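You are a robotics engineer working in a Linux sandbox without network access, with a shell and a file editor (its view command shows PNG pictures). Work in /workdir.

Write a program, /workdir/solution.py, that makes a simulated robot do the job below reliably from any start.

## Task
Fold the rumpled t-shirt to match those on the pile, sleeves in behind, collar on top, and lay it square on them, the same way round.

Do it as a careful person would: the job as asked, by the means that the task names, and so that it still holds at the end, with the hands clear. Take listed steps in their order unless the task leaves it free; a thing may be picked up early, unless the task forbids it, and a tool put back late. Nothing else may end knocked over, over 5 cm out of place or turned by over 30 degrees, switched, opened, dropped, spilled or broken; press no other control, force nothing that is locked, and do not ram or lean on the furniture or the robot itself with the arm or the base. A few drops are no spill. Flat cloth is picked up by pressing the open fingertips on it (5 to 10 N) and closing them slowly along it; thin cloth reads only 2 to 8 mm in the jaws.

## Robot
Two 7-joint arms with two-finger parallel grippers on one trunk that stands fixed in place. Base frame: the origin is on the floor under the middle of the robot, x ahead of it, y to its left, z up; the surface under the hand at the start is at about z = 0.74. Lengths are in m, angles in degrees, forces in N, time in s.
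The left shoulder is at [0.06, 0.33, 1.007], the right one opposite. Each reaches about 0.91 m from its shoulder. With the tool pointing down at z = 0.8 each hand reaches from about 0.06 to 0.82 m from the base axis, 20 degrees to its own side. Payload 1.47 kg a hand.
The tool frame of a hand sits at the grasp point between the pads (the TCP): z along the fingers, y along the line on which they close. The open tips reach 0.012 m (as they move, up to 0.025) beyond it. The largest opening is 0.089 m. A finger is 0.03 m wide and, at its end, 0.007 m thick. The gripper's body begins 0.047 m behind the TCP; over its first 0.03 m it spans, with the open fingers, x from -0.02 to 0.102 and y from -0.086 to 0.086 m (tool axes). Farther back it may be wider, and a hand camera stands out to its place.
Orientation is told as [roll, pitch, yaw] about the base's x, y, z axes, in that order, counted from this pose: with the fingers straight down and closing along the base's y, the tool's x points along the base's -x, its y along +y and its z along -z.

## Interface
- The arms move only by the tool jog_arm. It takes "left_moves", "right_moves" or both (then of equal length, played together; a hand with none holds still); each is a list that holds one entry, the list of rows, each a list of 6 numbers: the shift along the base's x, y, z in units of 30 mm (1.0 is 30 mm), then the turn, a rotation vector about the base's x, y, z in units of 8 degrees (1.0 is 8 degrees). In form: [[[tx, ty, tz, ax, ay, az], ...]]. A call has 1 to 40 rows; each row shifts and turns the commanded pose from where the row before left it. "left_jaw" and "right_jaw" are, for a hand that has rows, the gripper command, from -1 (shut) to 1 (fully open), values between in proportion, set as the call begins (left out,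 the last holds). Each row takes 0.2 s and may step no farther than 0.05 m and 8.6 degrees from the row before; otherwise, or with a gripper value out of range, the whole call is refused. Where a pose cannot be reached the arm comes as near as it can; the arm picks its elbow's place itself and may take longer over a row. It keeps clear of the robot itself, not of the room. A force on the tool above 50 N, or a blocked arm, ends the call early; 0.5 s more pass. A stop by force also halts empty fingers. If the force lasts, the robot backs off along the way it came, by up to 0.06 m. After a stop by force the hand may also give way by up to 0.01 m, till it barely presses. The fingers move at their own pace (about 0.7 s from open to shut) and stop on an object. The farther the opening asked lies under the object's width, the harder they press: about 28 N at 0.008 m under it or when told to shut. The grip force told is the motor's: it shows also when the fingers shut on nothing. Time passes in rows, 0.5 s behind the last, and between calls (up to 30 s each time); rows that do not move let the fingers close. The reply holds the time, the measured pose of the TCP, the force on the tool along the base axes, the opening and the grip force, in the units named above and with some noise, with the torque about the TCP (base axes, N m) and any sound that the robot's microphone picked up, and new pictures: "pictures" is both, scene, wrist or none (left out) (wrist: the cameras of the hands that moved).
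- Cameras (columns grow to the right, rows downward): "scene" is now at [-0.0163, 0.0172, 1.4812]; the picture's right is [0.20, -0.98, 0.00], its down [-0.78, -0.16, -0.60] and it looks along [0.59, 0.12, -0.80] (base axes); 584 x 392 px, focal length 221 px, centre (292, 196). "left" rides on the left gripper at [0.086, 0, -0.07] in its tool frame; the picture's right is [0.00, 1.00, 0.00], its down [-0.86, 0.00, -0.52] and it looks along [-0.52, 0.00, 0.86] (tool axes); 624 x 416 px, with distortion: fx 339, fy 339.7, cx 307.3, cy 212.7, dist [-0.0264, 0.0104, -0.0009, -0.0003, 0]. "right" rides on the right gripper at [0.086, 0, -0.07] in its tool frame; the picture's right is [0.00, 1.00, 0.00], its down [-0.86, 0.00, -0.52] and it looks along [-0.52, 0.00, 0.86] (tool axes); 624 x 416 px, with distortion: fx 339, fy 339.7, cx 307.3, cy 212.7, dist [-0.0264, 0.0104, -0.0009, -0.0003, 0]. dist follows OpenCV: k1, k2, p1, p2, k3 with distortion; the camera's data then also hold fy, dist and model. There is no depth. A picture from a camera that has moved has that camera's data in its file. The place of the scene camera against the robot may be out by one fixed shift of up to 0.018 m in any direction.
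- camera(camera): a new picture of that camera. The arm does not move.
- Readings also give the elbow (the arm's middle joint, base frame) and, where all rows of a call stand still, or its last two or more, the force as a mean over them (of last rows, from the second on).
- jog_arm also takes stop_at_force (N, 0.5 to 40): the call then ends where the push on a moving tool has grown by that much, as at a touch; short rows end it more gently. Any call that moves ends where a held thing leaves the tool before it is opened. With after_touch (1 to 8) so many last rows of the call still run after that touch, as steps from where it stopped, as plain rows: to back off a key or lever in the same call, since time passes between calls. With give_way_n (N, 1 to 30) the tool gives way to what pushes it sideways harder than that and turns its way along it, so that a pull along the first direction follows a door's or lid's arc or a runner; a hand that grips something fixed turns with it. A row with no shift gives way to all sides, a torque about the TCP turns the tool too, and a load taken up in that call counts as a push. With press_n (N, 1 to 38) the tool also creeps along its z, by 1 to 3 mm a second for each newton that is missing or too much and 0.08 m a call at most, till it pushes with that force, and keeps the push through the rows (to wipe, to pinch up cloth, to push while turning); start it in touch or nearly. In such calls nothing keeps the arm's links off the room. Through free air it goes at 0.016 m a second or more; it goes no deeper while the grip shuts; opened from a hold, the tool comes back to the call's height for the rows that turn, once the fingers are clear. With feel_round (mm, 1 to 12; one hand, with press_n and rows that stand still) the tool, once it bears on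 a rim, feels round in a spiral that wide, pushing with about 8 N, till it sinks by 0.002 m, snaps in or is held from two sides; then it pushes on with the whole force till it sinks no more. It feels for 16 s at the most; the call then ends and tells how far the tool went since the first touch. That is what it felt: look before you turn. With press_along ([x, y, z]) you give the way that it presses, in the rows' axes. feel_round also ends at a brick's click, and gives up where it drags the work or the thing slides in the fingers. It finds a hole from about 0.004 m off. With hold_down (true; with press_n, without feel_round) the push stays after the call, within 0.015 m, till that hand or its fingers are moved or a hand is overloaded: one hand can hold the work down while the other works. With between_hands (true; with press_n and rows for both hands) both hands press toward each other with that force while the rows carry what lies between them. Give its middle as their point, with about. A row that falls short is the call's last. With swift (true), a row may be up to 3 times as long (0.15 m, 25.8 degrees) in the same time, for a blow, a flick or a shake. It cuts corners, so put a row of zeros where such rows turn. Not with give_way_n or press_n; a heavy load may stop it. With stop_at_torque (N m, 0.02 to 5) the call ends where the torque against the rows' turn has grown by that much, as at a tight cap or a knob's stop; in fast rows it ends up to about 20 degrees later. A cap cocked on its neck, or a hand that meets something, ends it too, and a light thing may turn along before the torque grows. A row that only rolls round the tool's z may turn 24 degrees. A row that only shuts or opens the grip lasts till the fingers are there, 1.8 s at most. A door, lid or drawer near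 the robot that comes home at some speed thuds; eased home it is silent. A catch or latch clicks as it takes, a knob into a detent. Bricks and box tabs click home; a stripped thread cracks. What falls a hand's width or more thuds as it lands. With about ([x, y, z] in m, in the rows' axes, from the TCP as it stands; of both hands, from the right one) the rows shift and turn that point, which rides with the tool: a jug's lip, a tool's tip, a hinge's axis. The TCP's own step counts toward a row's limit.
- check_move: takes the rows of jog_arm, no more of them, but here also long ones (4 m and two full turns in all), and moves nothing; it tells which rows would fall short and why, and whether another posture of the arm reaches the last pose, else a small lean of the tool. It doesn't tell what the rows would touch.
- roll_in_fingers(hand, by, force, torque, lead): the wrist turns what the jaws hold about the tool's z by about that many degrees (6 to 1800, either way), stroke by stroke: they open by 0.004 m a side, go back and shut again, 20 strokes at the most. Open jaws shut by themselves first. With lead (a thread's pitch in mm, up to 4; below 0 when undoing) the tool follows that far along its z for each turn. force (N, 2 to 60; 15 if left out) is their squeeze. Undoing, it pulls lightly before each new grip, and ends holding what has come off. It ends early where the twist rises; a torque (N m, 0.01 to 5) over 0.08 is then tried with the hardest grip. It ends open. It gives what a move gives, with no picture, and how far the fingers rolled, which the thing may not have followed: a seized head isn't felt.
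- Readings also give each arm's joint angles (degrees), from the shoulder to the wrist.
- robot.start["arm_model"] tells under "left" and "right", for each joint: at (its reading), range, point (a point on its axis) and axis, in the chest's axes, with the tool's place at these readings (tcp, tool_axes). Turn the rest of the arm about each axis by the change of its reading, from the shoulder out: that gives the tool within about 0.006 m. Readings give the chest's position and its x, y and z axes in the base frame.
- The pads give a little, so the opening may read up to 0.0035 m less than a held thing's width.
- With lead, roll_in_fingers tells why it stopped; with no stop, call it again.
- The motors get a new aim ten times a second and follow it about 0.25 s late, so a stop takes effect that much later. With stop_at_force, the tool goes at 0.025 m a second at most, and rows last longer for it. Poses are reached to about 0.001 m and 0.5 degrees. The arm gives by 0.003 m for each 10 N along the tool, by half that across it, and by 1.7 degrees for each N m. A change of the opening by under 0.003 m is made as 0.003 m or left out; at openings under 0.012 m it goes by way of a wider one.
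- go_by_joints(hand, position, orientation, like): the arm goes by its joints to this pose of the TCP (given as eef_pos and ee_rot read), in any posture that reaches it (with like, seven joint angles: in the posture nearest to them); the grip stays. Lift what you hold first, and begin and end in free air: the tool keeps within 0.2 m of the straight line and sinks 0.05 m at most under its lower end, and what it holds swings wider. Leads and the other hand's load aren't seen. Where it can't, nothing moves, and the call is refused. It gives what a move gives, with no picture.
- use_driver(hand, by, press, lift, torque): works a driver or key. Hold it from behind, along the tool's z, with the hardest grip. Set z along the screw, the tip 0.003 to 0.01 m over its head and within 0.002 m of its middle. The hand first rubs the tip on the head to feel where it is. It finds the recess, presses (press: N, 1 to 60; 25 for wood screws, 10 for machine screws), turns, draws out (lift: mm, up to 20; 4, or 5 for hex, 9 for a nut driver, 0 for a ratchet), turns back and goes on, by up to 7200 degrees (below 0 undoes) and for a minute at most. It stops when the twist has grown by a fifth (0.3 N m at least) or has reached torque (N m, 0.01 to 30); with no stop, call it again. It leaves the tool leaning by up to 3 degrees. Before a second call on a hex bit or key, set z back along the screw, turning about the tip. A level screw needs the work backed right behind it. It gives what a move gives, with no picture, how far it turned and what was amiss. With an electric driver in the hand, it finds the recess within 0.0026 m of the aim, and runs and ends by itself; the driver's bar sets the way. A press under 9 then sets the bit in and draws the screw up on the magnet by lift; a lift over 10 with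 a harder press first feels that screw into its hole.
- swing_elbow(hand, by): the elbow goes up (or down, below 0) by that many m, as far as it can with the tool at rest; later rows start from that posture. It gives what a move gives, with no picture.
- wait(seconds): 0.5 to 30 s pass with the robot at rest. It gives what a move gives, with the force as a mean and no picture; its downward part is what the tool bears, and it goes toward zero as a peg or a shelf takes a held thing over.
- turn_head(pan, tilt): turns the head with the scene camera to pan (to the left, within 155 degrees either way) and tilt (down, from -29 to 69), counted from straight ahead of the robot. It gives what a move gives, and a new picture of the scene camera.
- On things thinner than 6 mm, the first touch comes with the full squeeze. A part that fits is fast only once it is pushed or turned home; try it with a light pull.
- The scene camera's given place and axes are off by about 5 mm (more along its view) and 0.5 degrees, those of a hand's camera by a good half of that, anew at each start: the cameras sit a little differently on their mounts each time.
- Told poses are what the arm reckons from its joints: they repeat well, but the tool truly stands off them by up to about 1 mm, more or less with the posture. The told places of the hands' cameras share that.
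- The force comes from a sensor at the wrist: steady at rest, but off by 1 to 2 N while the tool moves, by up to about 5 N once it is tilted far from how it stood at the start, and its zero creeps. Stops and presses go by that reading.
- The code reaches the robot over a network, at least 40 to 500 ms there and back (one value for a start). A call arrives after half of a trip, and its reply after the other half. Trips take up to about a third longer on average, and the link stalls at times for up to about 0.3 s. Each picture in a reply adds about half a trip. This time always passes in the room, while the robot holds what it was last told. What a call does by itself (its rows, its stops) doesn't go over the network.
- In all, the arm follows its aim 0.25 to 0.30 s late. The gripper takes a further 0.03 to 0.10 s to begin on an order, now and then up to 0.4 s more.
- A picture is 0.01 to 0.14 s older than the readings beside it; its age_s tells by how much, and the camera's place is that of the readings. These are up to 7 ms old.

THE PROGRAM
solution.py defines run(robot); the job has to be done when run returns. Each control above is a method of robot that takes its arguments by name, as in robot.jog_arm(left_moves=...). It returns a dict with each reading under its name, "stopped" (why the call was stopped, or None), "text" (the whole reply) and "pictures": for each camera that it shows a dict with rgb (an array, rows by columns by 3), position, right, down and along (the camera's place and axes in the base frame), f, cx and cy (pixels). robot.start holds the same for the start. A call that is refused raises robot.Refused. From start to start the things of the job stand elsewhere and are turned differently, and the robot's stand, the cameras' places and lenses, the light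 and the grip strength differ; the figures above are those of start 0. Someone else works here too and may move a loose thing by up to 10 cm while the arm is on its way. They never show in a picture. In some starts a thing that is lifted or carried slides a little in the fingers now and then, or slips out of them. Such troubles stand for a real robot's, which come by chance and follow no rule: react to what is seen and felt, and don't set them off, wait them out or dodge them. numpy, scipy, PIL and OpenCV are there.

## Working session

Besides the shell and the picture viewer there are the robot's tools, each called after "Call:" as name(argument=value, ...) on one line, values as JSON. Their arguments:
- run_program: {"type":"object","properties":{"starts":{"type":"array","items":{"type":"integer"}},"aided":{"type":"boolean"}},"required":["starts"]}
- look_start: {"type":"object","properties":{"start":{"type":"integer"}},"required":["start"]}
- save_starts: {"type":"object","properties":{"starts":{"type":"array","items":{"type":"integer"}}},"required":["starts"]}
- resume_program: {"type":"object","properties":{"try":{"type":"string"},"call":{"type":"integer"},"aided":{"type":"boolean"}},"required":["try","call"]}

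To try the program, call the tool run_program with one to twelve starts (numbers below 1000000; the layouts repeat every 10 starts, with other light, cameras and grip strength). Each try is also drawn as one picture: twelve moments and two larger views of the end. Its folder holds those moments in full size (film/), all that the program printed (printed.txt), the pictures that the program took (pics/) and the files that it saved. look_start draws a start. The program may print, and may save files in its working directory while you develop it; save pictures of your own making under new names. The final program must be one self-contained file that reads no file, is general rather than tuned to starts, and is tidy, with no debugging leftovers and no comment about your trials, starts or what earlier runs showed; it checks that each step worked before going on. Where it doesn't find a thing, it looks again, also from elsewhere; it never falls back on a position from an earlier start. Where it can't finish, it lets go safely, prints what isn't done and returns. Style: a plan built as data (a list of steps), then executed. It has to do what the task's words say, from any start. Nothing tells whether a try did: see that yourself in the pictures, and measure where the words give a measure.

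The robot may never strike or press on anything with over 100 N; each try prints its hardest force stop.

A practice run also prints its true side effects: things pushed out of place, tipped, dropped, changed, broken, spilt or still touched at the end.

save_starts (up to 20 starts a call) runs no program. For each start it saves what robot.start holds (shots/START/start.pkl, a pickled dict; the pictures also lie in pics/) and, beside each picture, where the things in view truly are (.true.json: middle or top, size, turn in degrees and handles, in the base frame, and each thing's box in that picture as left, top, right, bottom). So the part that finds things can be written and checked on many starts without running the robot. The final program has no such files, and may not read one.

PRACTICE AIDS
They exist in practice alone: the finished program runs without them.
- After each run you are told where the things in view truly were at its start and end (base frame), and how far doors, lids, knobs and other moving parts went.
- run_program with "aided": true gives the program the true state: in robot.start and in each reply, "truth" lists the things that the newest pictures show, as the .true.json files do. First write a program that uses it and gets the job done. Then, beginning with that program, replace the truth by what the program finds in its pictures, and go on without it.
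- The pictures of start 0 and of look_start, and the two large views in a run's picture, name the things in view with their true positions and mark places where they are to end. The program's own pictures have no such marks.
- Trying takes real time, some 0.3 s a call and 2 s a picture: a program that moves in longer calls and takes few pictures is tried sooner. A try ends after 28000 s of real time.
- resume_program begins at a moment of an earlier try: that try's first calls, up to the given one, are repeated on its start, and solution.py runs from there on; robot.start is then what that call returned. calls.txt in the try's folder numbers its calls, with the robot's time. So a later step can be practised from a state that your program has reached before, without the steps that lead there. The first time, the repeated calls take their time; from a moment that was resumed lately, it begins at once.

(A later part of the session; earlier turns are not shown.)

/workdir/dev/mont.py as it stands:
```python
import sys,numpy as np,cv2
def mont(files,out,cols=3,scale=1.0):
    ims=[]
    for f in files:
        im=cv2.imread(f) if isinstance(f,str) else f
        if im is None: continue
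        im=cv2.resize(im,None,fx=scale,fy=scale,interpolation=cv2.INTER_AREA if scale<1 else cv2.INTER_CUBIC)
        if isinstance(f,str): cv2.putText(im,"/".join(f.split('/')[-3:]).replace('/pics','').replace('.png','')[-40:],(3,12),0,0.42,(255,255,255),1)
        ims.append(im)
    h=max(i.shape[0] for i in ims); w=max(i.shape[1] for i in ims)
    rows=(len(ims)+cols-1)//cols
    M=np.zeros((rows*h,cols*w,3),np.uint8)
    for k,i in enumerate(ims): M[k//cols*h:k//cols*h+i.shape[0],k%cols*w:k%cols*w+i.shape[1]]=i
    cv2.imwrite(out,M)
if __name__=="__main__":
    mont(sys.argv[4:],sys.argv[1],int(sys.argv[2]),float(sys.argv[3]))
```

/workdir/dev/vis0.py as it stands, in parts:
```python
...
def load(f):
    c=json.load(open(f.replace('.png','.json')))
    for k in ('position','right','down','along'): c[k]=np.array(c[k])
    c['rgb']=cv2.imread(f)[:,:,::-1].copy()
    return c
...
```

```bash
cd /workdir/runs; ls 005_start9; for d in 005_*; do echo $d $(grep -o 'real [0-9.]*' $d/log.txt | awk '{s+=$2} END {print s}') $(grep -c 'stop stopped' $d/log.txt); done; for s in 9 1; do grep -v truth 005_start$s/log.txt | sed 's/|r .*//; s/F\[.*E\[/E[/' | cut -c1-260; done
```

```text
calls.txt
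film
film.png
log.txt
pics
printed.txt
solution.py
text.txt
005_start0 49.4 0
005_start1 49 0
005_start15 37.9 1
005_start19 36.5 7
005_start2 47 0
005_start3 39.9 3
005_start4 41.1 0
005_start5 46.4 1
005_start6 34.1 0
005_start7 43.9 0
005_start8 27 0
005_start9 42.4 0
1 turn_head t 1.3 real 1.9 stop None |l [0.5053, 0.0839, 1.0807] [0.0, 0.0, 0.0] E[0.1382, 0.299, 1.2921] J[7.0, 6.6, 23.6, 90.9, -2.7, 83.0, -149.1] 
2 swing_elbow t 2.5 real 1.3 stop None |l [0.5053, 0.0839, 1.0807] [0.0, 0.0, 0.0] E[0.1382, 0.299, 1.2921] J[7.0, 6.6, 23.6, 90.9, -2.7, 83.0, -149.1] 
3 jog_arm t 5.0 real 3.0 stop None |l [0.42, 0.1995, 1.0994] [0.3, 0.0, 160.1] E[0.0061, 0.29, 1.297] J[-15.3, -21.2, 28.1, 113.4, 10.1, 85.5, -9.7] 
4 swing_elbow t 6.2 real 1.0 stop None |l [0.4202, 0.1999, 1.0995] [0.2, 0.1, 159.9] E[0.0061, 0.29, 1.297] J[-15.3, -21.2, 28.0, 113.4, 10.0, 85.5, -9.8] 
5 jog_arm t 8.8 real 4.1 stop None |l [0.2541, 0.028, 1.33] [0.1, 37.6, -179.7] E[-0.1151, 0.2379, 1.229] J[-18.0, -49.2, 39.9, 88.1, 16.5, 94.7, 27.9] 
6 jog_arm t 12.3 real 3.6 stop None |l [0.3241, 0.327, 1.0494] [0.1, 31.4, 180.0] E[-0.2082, 0.296, 1.1321] J[-6.3, -75.3, 4.5, 163.4, 7.5, 60.6, -5.8] 
7 jog_arm t 14.8 real 1.9 stop None |l [0.4031, 0.3566, 0.9207] [-0.4, -0.1, 180.0] E[0.0039, 0.3141, 1.299] J[-10.7, -21.3, 6.2, 146.0, 2.3, 55.4, -6.3] 
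8 jog_arm t 17.2 real 1.7 stop None |l [0.2846, 0.357, 0.8602] [0.1, -0.2, 180.0] E[-0.1062, 0.2981, 1.252] J[-9.9, -44.7, 3.5, 171.9, 3.2, 53.0, -9.4] 
9 jog_arm t 20.4 real 2.8 stop None |l [0.2852, 0.3568, 0.8601] [0.1, 0.0, 89.9] E[-0.112, 0.3651, 1.2471] J[6.8, -45.8, -16.0, 171.5, -14.1, 54.2, -86.2] 
10 jog_arm t 23.2 real 2.5 stop None |l [0.5238, 0.3569, 0.8593] [0.2, 0.0, 90.0] E[0.1511, 0.322, 1.2903] J[16.4, 7.9, -20.0, 126.9, 3.8, 45.8, -96.1] 
11 jog_arm t 25.8 real 2.1 stop None |l [0.5241, 0.3563, 1.0491] [-0.1, 0.0, 90.1] E[0.097, 0.337, 1.3022] J[16.2, -3.1, -18.9, 106.7, -1.0, 76.2, -92.4] 
12 jog_arm t 28.8 real 2.8 stop None |l [0.2841, 0.3575, 1.0511] [-0.1, 0.0, 90.1] E[-0.1351, 0.381, 1.2259] J[11.6, -52.6, -11.3, 142.8, -9.0, 89.2, -85.1] 
13 jog_arm t 32.0 real 2.8 stop None |l [0.2841, 0.3574, 1.0499] [-0.1, 0.0, 179.9] E[-0.128, 0.272, 1.2301] J[-15.7, -51.5, 5.4, 143.2, 4.2, 88.2, -12.5] 
14 jog_arm t 35.2 real 2.9 stop None |l [0.284, 0.3575, 1.0499] [0.1, 0.2, -90.2] E[-0.085, 0.164, 1.2072] J[-43.9, -57.1, 21.6, 142.4, 17.9, 92.4, 58.9] 
15 jog_arm t 37.8 real 1.6 stop None |l [0.504, 0.3559, 0.8601] [-0.2, -0.1, -89.6] E[0.131, 0.3681, 1.293] J[-61.9, 8.0, 59.2, 131.0, -9.5, 45.5, 94.2] 
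16 swing_elbow t 38.9 real 1.1 stop None |l [0.5042, 0.3561, 0.8604] [-0.1, 0.0, -89.6] E[0.1309, 0.3671, 1.2939] J[-62.0, 7.8, 59.2, 131.0, -9.5, 45.4, 94.1] 
17 jog_arm t 42.4 real 3.1 stop None |l [0.349, 0.3008, 1.1993] [0.1, 38.1, 179.6] E[-0.17, 0.256, 1.1809] J[-15.7, -64.2, 10.1, 137.9, 15.5, 68.1, -9.4] 
18 jog_arm t 44.4 real 2.2 stop None |l [0.3492, 0.3005, 1.199] [0.1, 38.0, 179.8] E[-0.169, 0.2549, 1.181] J[-15.9, -64.1, 10.2, 137.9, 15.6, 68.1, -9.3] 
1 turn_head t 1.6 real 2.1 stop None |l [0.4154, 0.3017, 1.0502] [0.0, 0.0, 0.0] E[0.0309, 0.4829, 1.2609] J[65.3, -38.0, -45.0, 125.0, -25.9, 84.5, -150.2] 
2 swing_elbow t 3.6 real 1.7 stop None |l [0.4153, 0.3014, 1.0503] [0.0, 0.1, 0.0] E[-0.009, 0.349, 1.2961] J[11.2, -24.0, -5.4, 126.5, -2.2, 77.5, -173.3] 
3 jog_arm t 6.3 real 2.5 stop None |l [0.4199, 0.2006, 1.0998] [0.0, -0.1, 160.1] E[0.0092, 0.3001, 1.2989] J[-9.5, -20.1, 23.6, 113.3, 8.0, 85.4, -7.7] 
4 swing_elbow t 7.4 real 1.0 stop None |l [0.42, 0.2007, 1.0998] [0.1, -0.2, 160.1] E[0.0092, 0.3001, 1.2989] J[-9.5, -20.1, 23.6, 113.3, 8.0, 85.5, -7.8] 
5 jog_arm t 9.7 real 5.2 stop None |l [0.4546, 0.2769, 1.3302] [0.0, 38.0, 180.0] E[-0.048, 0.2828, 1.2809] J[-16.7, -32.9, 15.0, 100.2, 9.2, 73.6, -0.8] 
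6 jog_arm t 13.9 real 4.0 stop None |l [0.5235, 0.5763, 1.0507] [-0.1, 30.9, 179.8] E[0.056, 0.345, 1.3041] J[-15.1, -9.8, -16.8, 123.5, 20.3, 41.0, -45.0] 
7 jog_arm t 16.4 real 1.9 stop None |l [0.6036, 0.6079, 0.9194] [0.1, 0.1, 179.9] E[0.2419, 0.3941, 1.234] J[-15.1, 30.4, -15.7, 84.5, 8.7, 66.2, -32.4] 
8 jog_arm t 18.0 real 1.6 stop None |l [0.4842, 0.6067, 0.8597] [-0.2, 0.2, 180.0] E[0.175, 0.3801, 1.2769] J[-15.8, 15.0, -18.1, 117.6, 6.2, 47.9, -37.5] 
9 jog_arm t 22.1 real 3.8 stop None |l [0.4844, 0.607, 0.8592] [-0.2, -0.4, 90.3] E[0.1679, 0.3911, 1.278] J[-26.3, 14.4, -7.1, 117.8, 2.1, 47.5, -124.3] 
10 jog_arm t 24.3 real 2.1 stop None |l [0.7233, 0.6069, 0.8587] [-5.2, -2.0, 90.0] E[0.31, 0.431, 1.1329] J[-21.4, 54.9, -2.6, 53.8, 2.6, 65.8, -113.9] 
11 jog_arm t 27.0 real 2.3 stop None |l [0.724, 0.6077, 1.0492] [-17.0, -7.0, 90.9] E[0.2669, 0.4139, 1.204] J[-21.6, 38.4, -2.1, 55.2, 1.6, 68.1, -113.5] 
12 jog_arm t 30.1 real 2.6 stop None |l [0.4854, 0.6062, 1.0525] [0.1, 0.2, 89.9] E[0.1288, 0.372, 1.294] J[-28.3, 5.6, -5.0, 96.3, 0.6, 78.4, -123.5] 
13 jog_arm t 33.3 real 2.8 stop None |l [0.484, 0.6071, 1.0495] [0.0, -0.2, -179.8] E[0.129, 0.371, 1.294] J[-24.6, 5.5, -9.0, 96.8, 0.7, 77.9, -33.5] 
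14 jog_arm t 37.4 real 3.9 stop None |l [0.4832, 0.6078, 1.0502] [0.2, -0.2, -90.0] E[0.128, 0.369, 1.294] J[-21.1, 5.3, -13.0, 97.2, 1.5, 77.6, 55.6] 
15 jog_arm t 39.9 real 2.6 stop None |l [0.7026, 0.6063, 0.8576] [2.4, 1.4, -89.9] E[0.308, 0.4209, 1.1441] J[-18.5, 52.5, -8.7, 57.8, 7.1, 67.4, 63.8] 
16 swing_elbow t 41.0 real 0.8 stop None |l [0.7033, 0.6067, 0.8592] [2.6, 1.5, -89.9] E[0.307, 0.4211, 1.145] J[-18.5, 52.3, -8.7, 58.0, 7.1, 67.2, 63.8] 
17 jog_arm t 45.0 real 3.3 stop None |l [0.349, 0.301, 1.2002] [0.1, 37.9, -179.9] E[-0.1719, 0.3629, 1.1911] J[8.3, -62.0, 0.9, 138.0, -5.1, 66.4, 9.5] 
18 jog_arm t 49.0 real 4.8 stop None |l [0.3495, 0.301, 1.1999] [0.2, 37.8, -179.8] E[-0.1711, 0.3632, 1.192] J[8.3, -61.8, 0.9, 138.0, -5.1, 66.4, 9.5] 
```

```bash
cd /workdir/runs; for s in 19 3 5 15; do echo == $s; grep -v truth 005_start$s/log.txt | grep -B1 'stop stopped' | sed 's/|r .*//; s/F\[.*E\[/E[/; s/the commanded pose is now the measured one//' | cut -c1-260 | head -6; done; cd 005_start1; ls pics/*.png | tr '\n' ' '; cd ..;  python3 /workdir/dev/mont.py /tmp/m.png 4 0.72 005_start{1,9,3}/pics/{002_left,002_scene,003_left,004_right}.png
```

```text
== 19
5 jog_arm t 8.4 real 4.3 stop None |l [0.2543, 0.0273, 1.3298] [0.0, 38.0, 180.0] E[-0.0408, 0.3482, 1.2859] J[26.3, -28.1, 32.8, 88.6, -17.1, 94.2, 54.2] 
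6 jog_arm t 11.4 real 3.8 stop stopped in row 7 (left hand): the arm was blocked (forearm on something outside);  |l [0.286, 0.1617, 1.2023] [-0.2, 34.6, -180.0] E[-0.1251, 0.432, 1.2169] J[32.0, -55.1, 12.7, 130.3, -12.3, 77.9, 41.6] 
7 jog_arm t 12.6 real 1.4 stop stopped in row 3 (left hand): the arm was blocked (forearm on something outside);  |l [0.3017, 0.1871, 1.1641] [-0.3, 29.7, 180.0] E[-0.124, 0.438, 1.2148] J[32.2, -55.8, 7.6, 135.7, -12.0, 76.4, 38.3] 
8 jog_arm t 14.3 real 1.8 stop stopped in row 2 (left hand): the arm was blocked (forearm on something outside);  |l [0.3015, 0.1917, 1.1513] [-1.3, 28.4, 179.4] E[-0.1341, 0.4259, 1.212] J[28.6, -56.5, 8.9, 137.4, -9.6, 76.0, 35.2] 
9 jog_arm t 15.3 real 1.2 stop stopped in row 3 (left hand): the arm was blocked (forearm on something outside);  |l [0.3016, 0.2002, 1.1353] [-3.0, 26.6, 174.4] E[-0.1331, 0.4351, 1.208] J[30.2, -57.7, 6.5, 140.1, -10.1, 75.5, 30.6] 
10 jog_arm t 17.0 real 1.4 stop stopped in row 2 (left hand): the arm was blocked (forearm on something outside);  |l [0.3061, 0.2045, 1.1321] [-3.7, 26.4, 173.0] E[-0.1399, 0.4232, 1.207] J[26.6, -57.8, 7.5, 140.7, -8.2, 74.5, 26.4] 
== 3
9 jog_arm t 17.9 real 2.9 stop None |l [0.333, 0.4068, 0.8602] [0.0, -0.1, 89.7] E[-0.063, 0.478, 1.2339] J[37.4, -45.4, -55.2, 159.4, -42.9, 59.1, -72.6] 
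10 jog_arm t 18.8 real 0.8 stop stopped in row 2 (left hand): the arm was blocked (forearm on something outside);  |l [0.3348, 0.4068, 0.859] [0.0, -0.1, 89.9] E[-0.06, 0.4781, 1.236] J[37.7, -44.8, -55.4, 159.2, -43.0, 58.6, -72.3] 
11 jog_arm t 19.8 real 0.8 stop stopped in row 2 (left hand): the arm was blocked;  |l [0.336, 0.4055, 0.8594] [0.1, -0.1, 89.9] E[-0.059, 0.4779, 1.2368] J[38.1, -44.6, -55.4, 159.1, -42.7, 58.6, -72.2] 
12 jog_arm t 20.8 real 1.2 stop stopped in row 2 (left hand): the arm was blocked;  |l [0.3339, 0.4051, 0.8635] [0.3, -0.1, 89.8] E[-0.0621, 0.4779, 1.235] J[37.8, -45.3, -54.5, 158.8, -42.1, 59.9, -72.4] 
== 5
11 jog_arm t 24.2 real 1.7 stop None |l [0.6236, 0.3569, 1.0503] [-0.1, 0.1, 90.1] E[0.2028, 0.2901, 1.2649] J[29.1, 21.6, -41.1, 80.7, 14.2, 82.8, -101.6] 
12 jog_arm t 27.4 real 2.8 stop stopped in row 6 (left hand): the arm was blocked;  |l [0.3972, 0.3551, 1.0484] [-0.4, -0.2, 89.8] E[-0.0271, 0.4121, 1.2799] J[31.5, -32.3, -27.4, 129.5, -14.7, 79.8, -79.8] 
== 15
11 jog_arm t 21.7 real 1.2 stop None |l [0.6233, 0.3567, 1.05] [-0.4, -0.1, 90.0] E[0.203, 0.2811, 1.2639] J[33.5, 22.7, -46.9, 81.2, 16.5, 82.8, -103.2] 
12 jog_arm t 24.5 real 2.0 stop stopped in row 6 (left hand): the arm was blocked;  |l [0.431, 0.356, 1.0479] [-0.5, -0.4, 89.8] E[0.0059, 0.4129, 1.2879] J[39.3, -27.0, -34.8, 124.4, -15.8, 78.3, -79.5] 
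pics/000_left.png pics/000_right.png pics/000_scene.png pics/001_scene.png pics/006_left.png pics/006_right.png pics/006_scene.png pics/007_left.png pics/024_right.png pics/024_scene.png [ WARN:0@0.008] global loadsave.cpp:275 findDecoder imread_('005_start1/pics/002_left.png'): can't open/read file: check file path/integrity
[ WARN:0@0.008] global loadsave.cpp:275 findDecoder imread_('005_start1/pics/002_scene.png'): can't open/read file: check file path/integrity
[ WARN:0@0.008] global loadsave.cpp:275 findDecoder imread_('005_start1/pics/003_left.png'): can't open/read file: check file path/integrity
[ WARN:0@0.008] global loadsave.cpp:275 findDecoder imread_('005_start1/pics/004_right.png'): can't open/read file: check file path/integrity
[ WARN:0@0.008] global loadsave.cpp:275 findDecoder imread_('005_start9/pics/002_left.png'): can't open/read file: check file path/integrity
[ WARN:0@0.008] global loadsave.cpp:275 findDecoder imread_('005_start9/pics/002_scene.png'): can't open/read file: check file path/integrity
[ WARN:0@0.008] global loadsave.cpp:275 findDecoder imread_('005_start9/pics/003_left.png'): can't open/read file: check file path/integrity
[ WARN:0@0.008] global loadsave.cpp:275 findDecoder imread_('005_start9/pics/004_right.png'): can't open/read file: check file path/integrity
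[ WARN:0@0.008] global loadsave.cpp:275 findDecoder imread_('005_start3/pics/002_left.png'): can't open/read file: check file path/integrity
[ WARN:0@0.008] global loadsave.cpp:275 findDecoder imread_('005_start3/pics/002_scene.png'): can't open/read file: check file path/integrity
[ WARN:0@0.008] global loadsave.cpp:275 findDecoder imread_('005_start3/pics/003_left.png'): can't open/read file: check file path/integrity
[ WARN:0@0.008] global loadsave.cpp:275 findDecoder imread_('005_start3/pics/004_right.png'): can't open/read file: check file path/integrity
Traceback (most recent call last):
  File "/workdir/dev/mont.py", line 16, in <module>
    mont(sys.argv[4:],sys.argv[1],int(sys.argv[2]),float(sys.argv[3]))
    ~~~~^^^^^^^^^^^^^^^^^^^^^^^^^^^^^^^^^^^^^^^^^^^^^^^^^^^^^^^^^^^^^^
  File "/workdir/dev/mont.py", line 10, in mont
    h=max(i.shape[0] for i in ims); w=max(i.shape[1] for i in ims)
ValueError: max() iterable argument is empty
```

View /tmp/m.png

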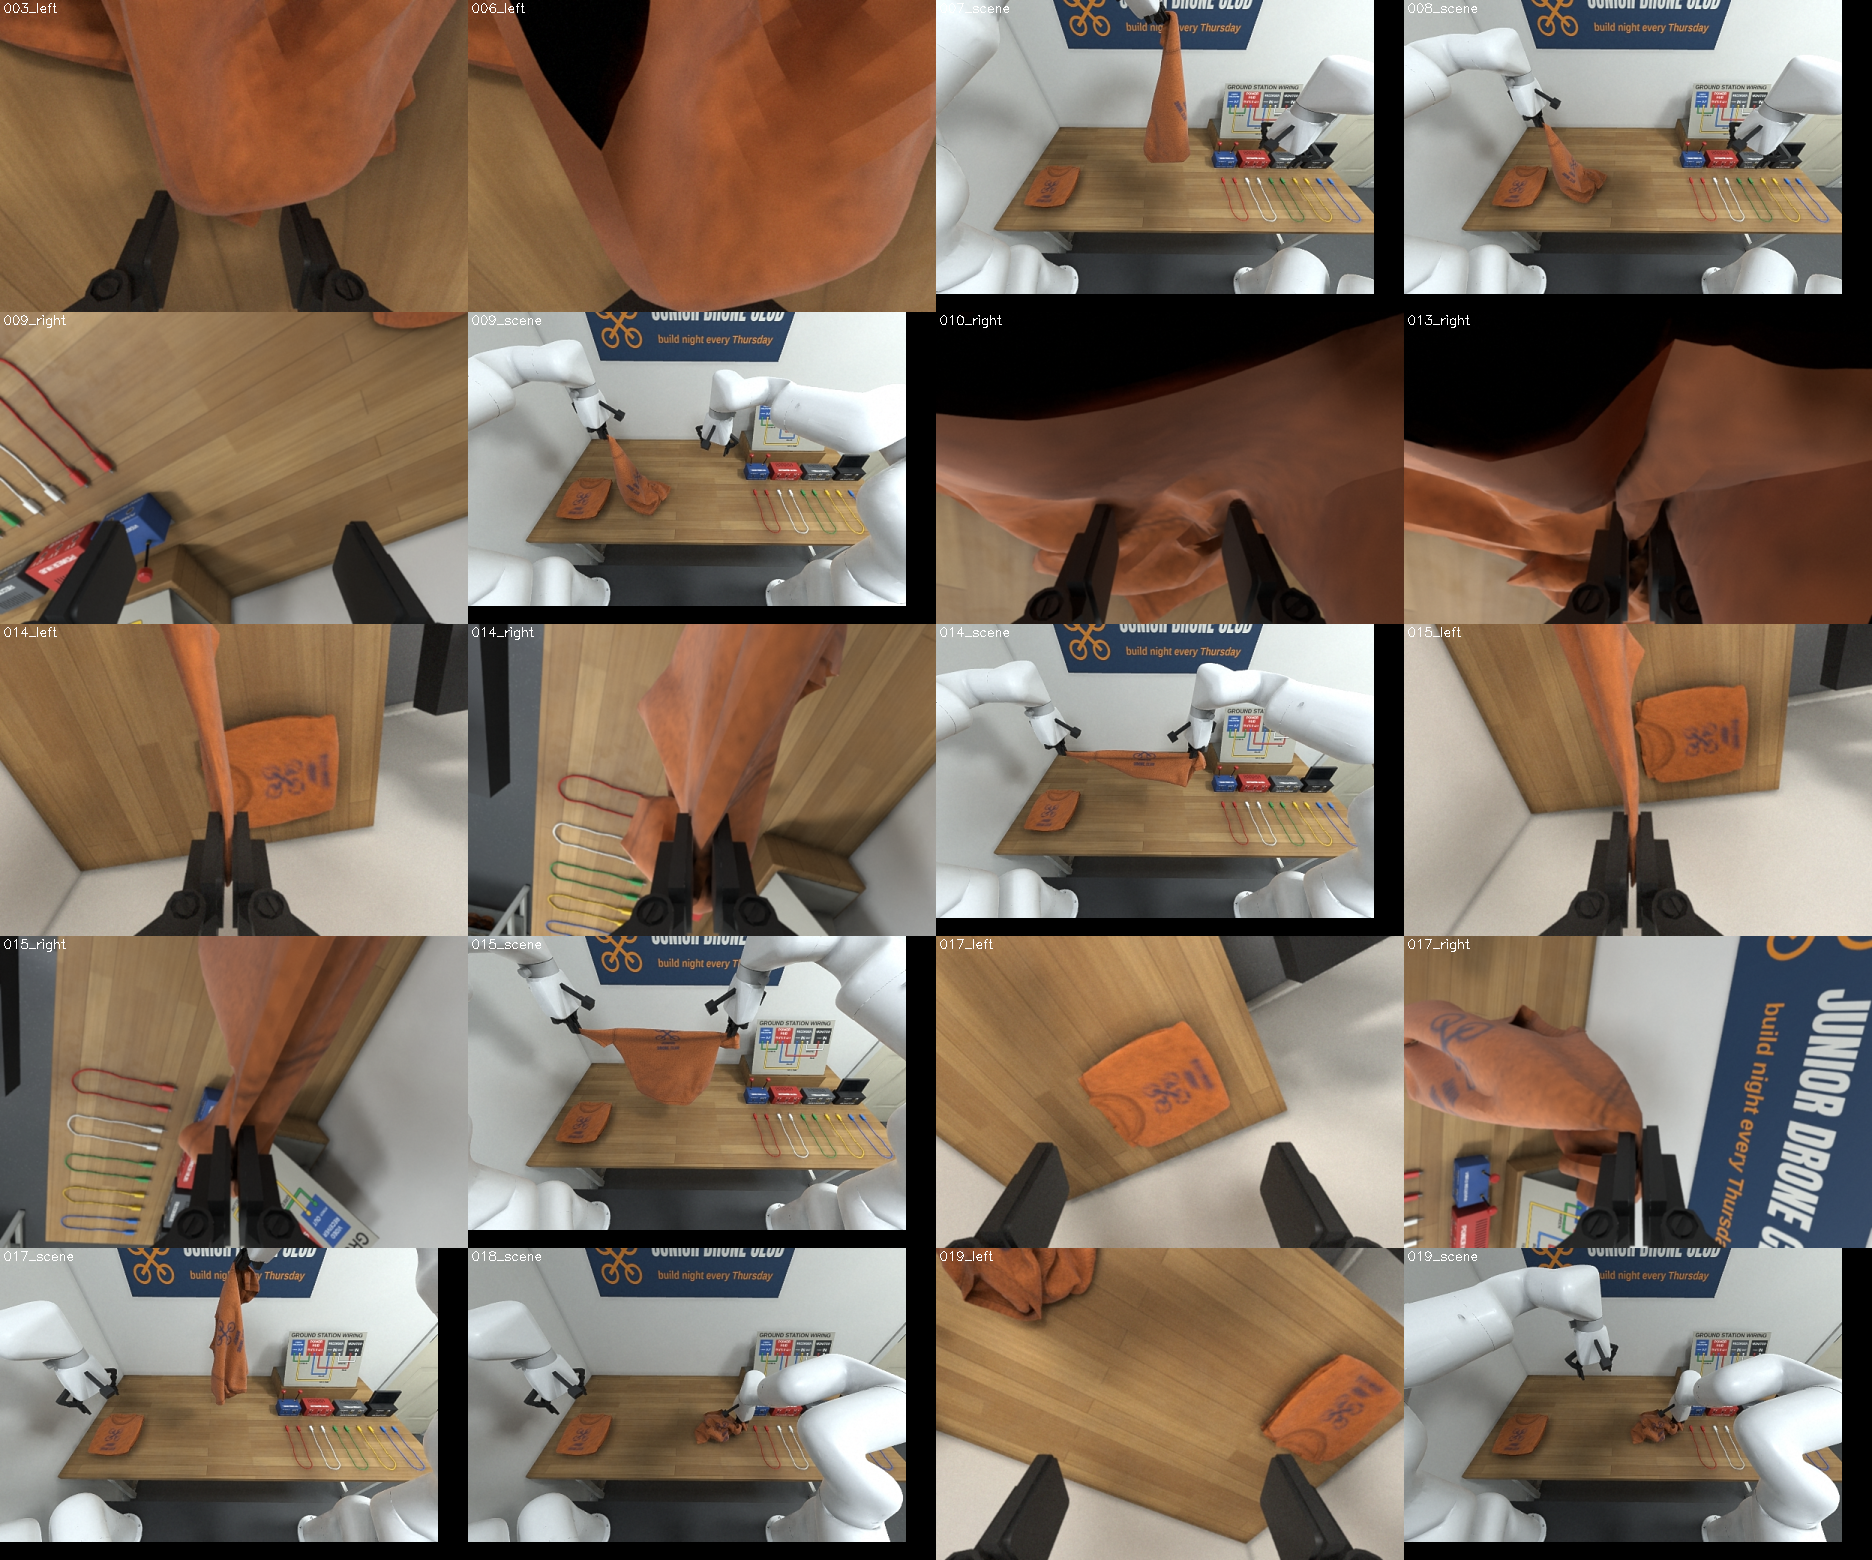

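```bash
cd /workdir/runs; python3 /workdir/dev/mont.py /tmp/m.png 4 0.65 005_start{1,9}/pics/{006_left,006_scene,007_left,024_right}.png; cd ../dev; cat > kin.py <<'EOF'
import numpy as np, pickle, re, ast
from scipy.spatial.transform import Rotation as Rot
class Kin:
    def __init__(s,m,chest=np.array([0,0,1.007])):
        s.q0=np.radians(m['at']); s.p=np.array(m['point'])+chest; s.a=np.array(m['axis']); s.a/=np.linalg.norm(s.a,axis=1)[:,None]
        s.t=np.array(m['tcp'])+chest; s.R=np.array(m['tool_axes']).T; s.rng=np.radians(m['range'])
    def fk(s,q):
        R=np.eye(3); t=np.zeros(3); P=[];A=[]
        for i in range(7):
            p=R@s.p[i]+t; a=R@s.a[i]; P.append(p); A.append(a)
            Q=Rot.from_rotvec(a*(q[i]-s.q0[i])).as_matrix()
            R=Q@R; t=Q@(t-p)+p
        return R@s.t+t,R@s.R,np.array(P),np.array(A)
    def ik(s,q,p,R,it=10,w=np.ones(7),lam=1e-4,bias=None):
        for _ in range(it):
            t,Rq,P,A=s.fk(q)
            e=np.r_[p-t,Rot.from_matrix(R@Rq.T).as_rotvec()]
            J=np.r_[np.cross(A,t-P).T,A.T]
            Jp=(J*w).T@np.linalg.inv((J*w)@J.T+lam*np.eye(6))
            q=q+Jp@e
            if bias is not None and _==0: q=q+(np.eye(7)-Jp@J)@bias(q)
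            if np.abs(e).max()<1e-4 and _>0: break
        return q
def readlog(f):
    out=[]
    for l in open(f):
        if l.startswith(' '): continue
        d={'name':l.split()[1],'stop':'stop None' not in l}
        for h in 'lr':
            m=re.search(r'\|'+h+r' (\[.*?\]) (\[.*?\]) F.*?E(\[.*?\]) J(\[.*?\])',l)
            d[h]=[np.array(ast.literal_eval(x)) for x in m.groups()]
        out.append(d)
    return out
if __name__=="__main__":
    st=pickle.load(open('../shots/0/start.pkl','rb'))
    K=Kin(st['arm_model']['left'])
    R0=np.diag([-1.,1,-1]); np.set_printoptions(precision=1,suppress=True,linewidth=200)
    for s in (9,1,3):
        L=readlog(f'../runs/005_start{s}/log.txt')
        for a,b in zip(L[3:],L[4:]):
            if b['name']!='jog_arm': continue
            q=np.radians(a['l'][3]); r0=Rot.from_euler('xyz',a['l'][1],degrees=True); r1=Rot.from_euler('xyz',b['l'][1],degrees=True)
            dv=(r1*r0.inv()).as_rotvec()
            for u in np.linspace(0,1,21)[1:]:
                q=K.ik(q,a['l'][0]*(1-u)+b['l'][0]*u,(Rot.from_rotvec(dv*u)*r0).as_matrix()@R0)
            print(s,b['l'][3],np.degrees(q)-b['l'][3],(K.fk(q)[2][3]-b['l'][2])*1000)
EOF
python3 kin.py
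```

```text
9 [-18.  -49.2  39.9  88.1  16.5  94.7  27.9] [-0.2 -0.2 -0.1  0.   0.3  0.  -0.3] [-0.6 -1.2 -0.5]
9 [ -6.3 -75.3   4.5 163.4   7.5  60.6  -5.8] [-0.   0.   0.1 -0.1  0.1  0.   0. ] [0.3 0.  0.1]
9 [-10.7 -21.3   6.2 146.    2.3  55.4  -6.3] [-0.4 -0.1  0.4 -0.   0.1 -0.  -0. ] [ 0.2 -1.2 -0.1]
9 [ -9.9 -44.7   3.5 171.9   3.2  53.   -9.4] [-0.2 -0.   0.3 -0.1  0.2  0.1 -0.1] [ 0.5 -1.1  0.1]
9 [  6.8 -45.8 -16.  171.5 -14.1  54.2 -86.2] [ 0.6 -0.1 -0.7 -0.  -0.6  0.1  0.5] [-0.2  2.4 -0.2]
9 [ 16.4   7.9 -20.  126.9   3.8  45.8 -96.1] [ 0.1  0.1 -0.1 -0.1  0.   0.1 -0. ] [ 0.1 -0.1 -0. ]
9 [ 16.2  -3.1 -18.9 106.7  -1.   76.2 -92.4] [ 1.1 -0.1 -1.   0.1 -0.1 -0.1  0.1] [-0.   0.2  0.1]
9 [ 11.6 -52.6 -11.3 142.8  -9.   89.2 -85.1] [ 0.2 -0.  -0.1  0.  -0.  -0.   0.1] [-0.2  0.3 -0.2]
9 [-15.7 -51.5   5.4 143.2   4.2  88.2 -12.5] [-0.9 -0.   0.6 -0.   0.4  0.  -0.6] [ 0.8 -3.6  0. ]
9 [-43.9 -57.1  21.6 142.4  17.9  92.4  58.9] [-0.3 -0.   0.1 -0.   0.1  0.1 -0.2] [ 1.1 -1.  -0.1]
9 [-61.9   8.   59.2 131.   -9.5  45.5  94.2] [-1.1  0.2  1.1 -0.1 -0.4  0.1  0.2] [0.4 1.6 0.3]
9 [-15.7 -64.2  10.1 137.9  15.5  68.1  -9.4] [ 0.   0.  -0.   0.   0.1 -0.  -0.1] [ 0.2 -0.1  0.3]
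9 [-15.9 -64.1  10.2 137.9  15.6  68.1  -9.3] [ 0.1 -0.   0.   0.  -0.1  0.   0.1] [-0.5  0.6  0.4]
1 [-16.7 -32.9  15.  100.2   9.2  73.6  -0.8] [ 0.3  0.1 -0.1 -0.1 -0.2 -0.   0.2] [ 0.4  1.4 -0.2]
1 [-15.1  -9.8 -16.8 123.5  20.3  41.  -45. ] [-1.6  0.1  1.5 -0.   0.4  0.1 -0.3] [ 0.7 -1.5  0.3]
1 [-15.1  30.4 -15.7  84.5   8.7  66.2 -32.4] [ 0.3  0.1 -0.4  0.   0.3  0.  -0.1] [-0.  -0.8 -0. ]
1 [-15.8  15.  -18.1 117.6   6.2  47.9 -37.5] [ 0.3  0.  -0.3  0.1  0.1  0.  -0.1] [ 0.  -0.9  0.2]
1 [ -26.3   14.4   -7.1  117.8    2.1   47.5 -124.3] [ 0.4  0.  -0.4  0.1  0.1 -0.  -0. ] [ 0.1 -1.  -0.2]
1 [ -21.4   54.9   -2.6   53.8    2.6   65.8 -113.9] [ 0.5  0.  -0.9 -0.1  0.8  0.1 -0.2] [ 0.9 -1.5 -0.3]
1 [ -21.6   38.4   -2.1   55.2    1.6   68.1 -113.5] [ 0.6  0.  -1.   0.   0.6 -0.1 -0.3] [ 0.4 -1.2 -0. ]
1 [ -28.3    5.6   -5.    96.3    0.6   78.4 -123.5] [ 0.4  0.  -0.4 -0.2  0.1  0.  -0.1] [ 0.2  0.2 -0.5]
1 [-24.6   5.5  -9.   96.8   0.7  77.9 -33.5] [-0.5  0.   0.5  0.   0.  -0.  -0. ] [ 0.  -0.1 -0.3]
1 [-21.1   5.3 -13.   97.2   1.5  77.6  55.6] [-0.4  0.   0.4 -0.1 -0.   0.1  0.1] [ 0.6  0.3 -0. ]
1 [-18.5  52.5  -8.7  57.8   7.1  67.4  63.8] [-0.2 -0.1  0.5  0.1 -0.4 -0.1  0.2] [-0.6  1.   0.5]
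1 [  8.3 -62.    0.9 138.   -5.1  66.4   9.5] [ 0.7  0.1 -0.3 -0.  -0.6  0.1  0.5] [0.9 3.  0.1]
1 [  8.3 -61.8   0.9 138.   -5.1  66.4   9.5] [-0.   0.  -0.1 -0.1  0.   0.1 -0. ] [ 0.  -0.3 -0.2]
3 [ 18.6 -33.5  26.2  94.7 -11.4  87.8  41.9] [ 0.9  0.2 -0.4 -0.  -0.5  0.1  0.4] [1.1 1.6 0.9]
3 [ 18.1 -64.3 -22.5 157.5 -26.2  54.7  11.6] [-0.3  0.1  0.2  0.   0.4 -0.1 -0.3] [ 0.1 -1.8  0.4]
3 [ 33.3 -12.7 -42.6 134.8 -10.9  55.4  -2.2] [ 1.2 -0.2 -1.3 -0.  -0.4 -0.   0.3] [-0.   1.4  0. ]
3 [ 20.6 -34.8 -38.7 161.4 -27.3  50.1   5.6] [-0.5  0.3  0.6 -0.   0.5 -0.1 -0.4] [ 0.1 -2.   0.7]
3 [ 37.4 -45.4 -55.2 159.4 -42.9  59.1 -72.6] [-0.5  0.3  0.6  0.1  0.4 -0.3 -0.2] [ 0.  -2.1  1.6]
3 [ 37.7 -44.8 -55.4 159.2 -43.   58.6 -72.3] [ 0.1 -0.   0.   0.   0.1  0.   0. ] [-0.2 -0.4 -0.2]
3 [ 38.1 -44.6 -55.4 159.1 -42.7  58.6 -72.2] [ 0.1  0.1  0.1 -0.1  0.   0.   0.1] [ 0.9 -0.1  0. ]
3 [ 37.8 -45.3 -54.5 158.8 -42.1  59.9 -72.4] [-0.  -0.1  0.1  0.1 -0.1  0.   0.1] [ 0.2  0.5 -0.5]
3 [ 16.9 -42.9 -22.7 136.3 -15.4  84.3   1.2] [ 1.  -0.3 -0.6  0.  -0.5  0.1  0.5] [ 0.1  3.4 -1.5]
3 [ -6.2 -38.8  -6.7 136.6  -4.1  82.1  79.4] [-0.5  0.   0.4 -0.1  0.2 -0.1 -0.3] [ 0.5 -2.1  0.3]
3 [ -3.6  13.4  -5.5 119.    1.8  47.7  79.8] [ 0.6  0.  -0.6  0.1  0.3 -0.  -0.2] [ 0.  -1.1 -0.2]
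3 [ 19.7 -62.   -3.5 137.9 -14.9  67.7  18.1] [-0.   0.   0.  -0.1 -0.1 -0.   0.1] [-0.3 -0.3  0.2]
3 [ 19.6 -61.9  -3.5 137.7 -14.9  67.7  18.2] [ 0. -0. -0.  0.  0. -0.  0.] [-0.2 -0.4  0.3][ WARN:0@0.050] global loadsave.cpp:275 findDecoder imread_('005_start9/pics/006_scene.png'): can't open/read file: check file path/integrity
[ WARN:0@0.051] global loadsave.cpp:275 findDecoder imread_('005_start9/pics/007_left.png'): can't open/read file: check file path/integrity
[ WARN:0@0.051] global loadsave.cpp:275 findDecoder imread_('005_start9/pics/024_right.png'): can't open/read file: check file path/integrity
```

View /tmp/m.png

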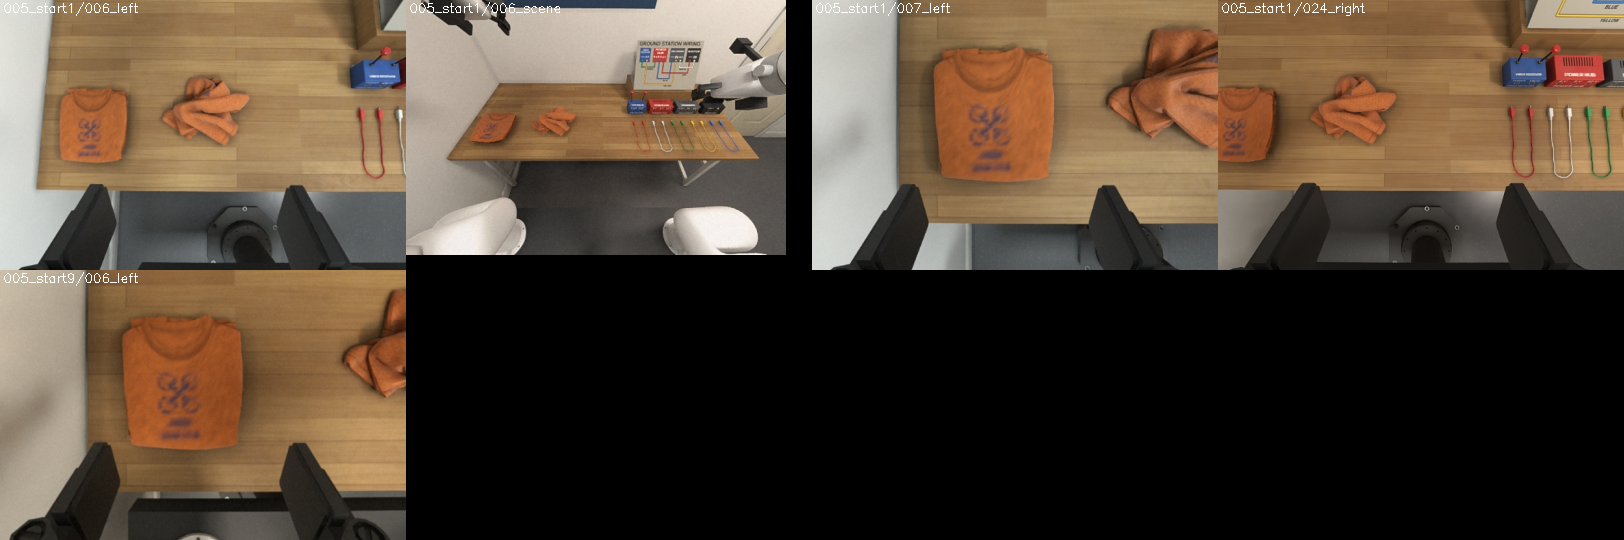

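```bash
cd /workdir/dev; cat > segtest.py <<'EOF'
from vis0 import *
import glob
from mont import mont
def tone(c):
    im=cv2.GaussianBlur(c['rgb'],(0,0),0.8).astype(np.float32)+1
    R,G,B=im[...,0],im[...,1],im[...,2]
    a=np.log(R/G); b=np.log(G/B)
    warm=(a>0.1)&(b>0.25)&(G>35)&((G-B)>0.4*(R-B))
    wood=np.median(im[warm],0)
    n=im*(np.array([165,125,75])/wood)
    return n,wood
out=[]
for f in sorted(glob.glob('../runs/005_*/pics/*_left.png')):
    c=load(f)
    if c['position'][2]<1.38: continue
    n,wood=tone(c)
    R,G,B=n[...,0],n[...,1],n[...,2]
    h=(G-B)/np.maximum(R-B,1); s=(R-B)/R
    hh=np.histogram(h[s>0.3],bins=np.arange(0.2,0.66,0.02))[0]
    print(f[8:20],wood.round(),' '.join('%4d'%(x/10) for x in hh))
    v=np.clip((h-0.2)/0.45,0,1)*255; v=cv2.applyColorMap(v.astype(np.uint8),cv2.COLORMAP_JET); v[s<0.2]=0
    out.append(v[60:330,60:560])
mont(out[:9],'/tmp/m.png',3,1.0)
EOF
python3 segtest.py
```

```text
005_start0/p [123. 100.  70.]   20   18   18   22   29   33   56  130  488 1072  119   51   45   39   56  127  853 3264 5057 2816 1153   65
005_start1/p [161. 129.  88.]   12   20   22   27   27   38   56  149  565 1021   70   50   52   48   62  275 2044 5023 3903 1901  317   27
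005_start15/ [137. 101.  67.]    8   11   16   25   34   41   77  175  662  958   92   65   56   55   77  182 1095 4030 4880 2512  588   81
005_start19/ [147. 105.  66.]   14   20   21   24   27   37   61  137  566  960  156   55   49   52   82  341 1692 4027 4059 2392  824   75
005_start2/p [137. 104.  67.]    9   18   27   27   34   52   85  285  860  585   74   55   56   65  163  819 3069 4958 3093 1182  155   22
005_start3/p [169. 127.  85.]    9   13   21   24   33   42   61  147  508 1070   87   57   50   59   72  292 1594 4236 4310 2466  498   26
005_start4/p [170. 126.  83.]   12   20   22   23   27   36   57  135  457 1056  172   54   53   47   96  333 1548 4058 4442 2355  730   61
005_start5/p [134. 101.  65.]   14   22   19   20   25   34   53   94  321 1212  206   53   46   52   50   91  668 3580 5265 3050  716  162
005_start7/p [148. 111.  77.]    8   19   20   22   29   34   49   94  346 1206  164   56   46   50   50   84  406 2854 5074 3121 1477  337
005_start9/p [148. 110.  68.]    7   15   21   28   28   43   63  132  603  977  110   59   51   56   79  330 2060 4553 3722 1925  431   38
```

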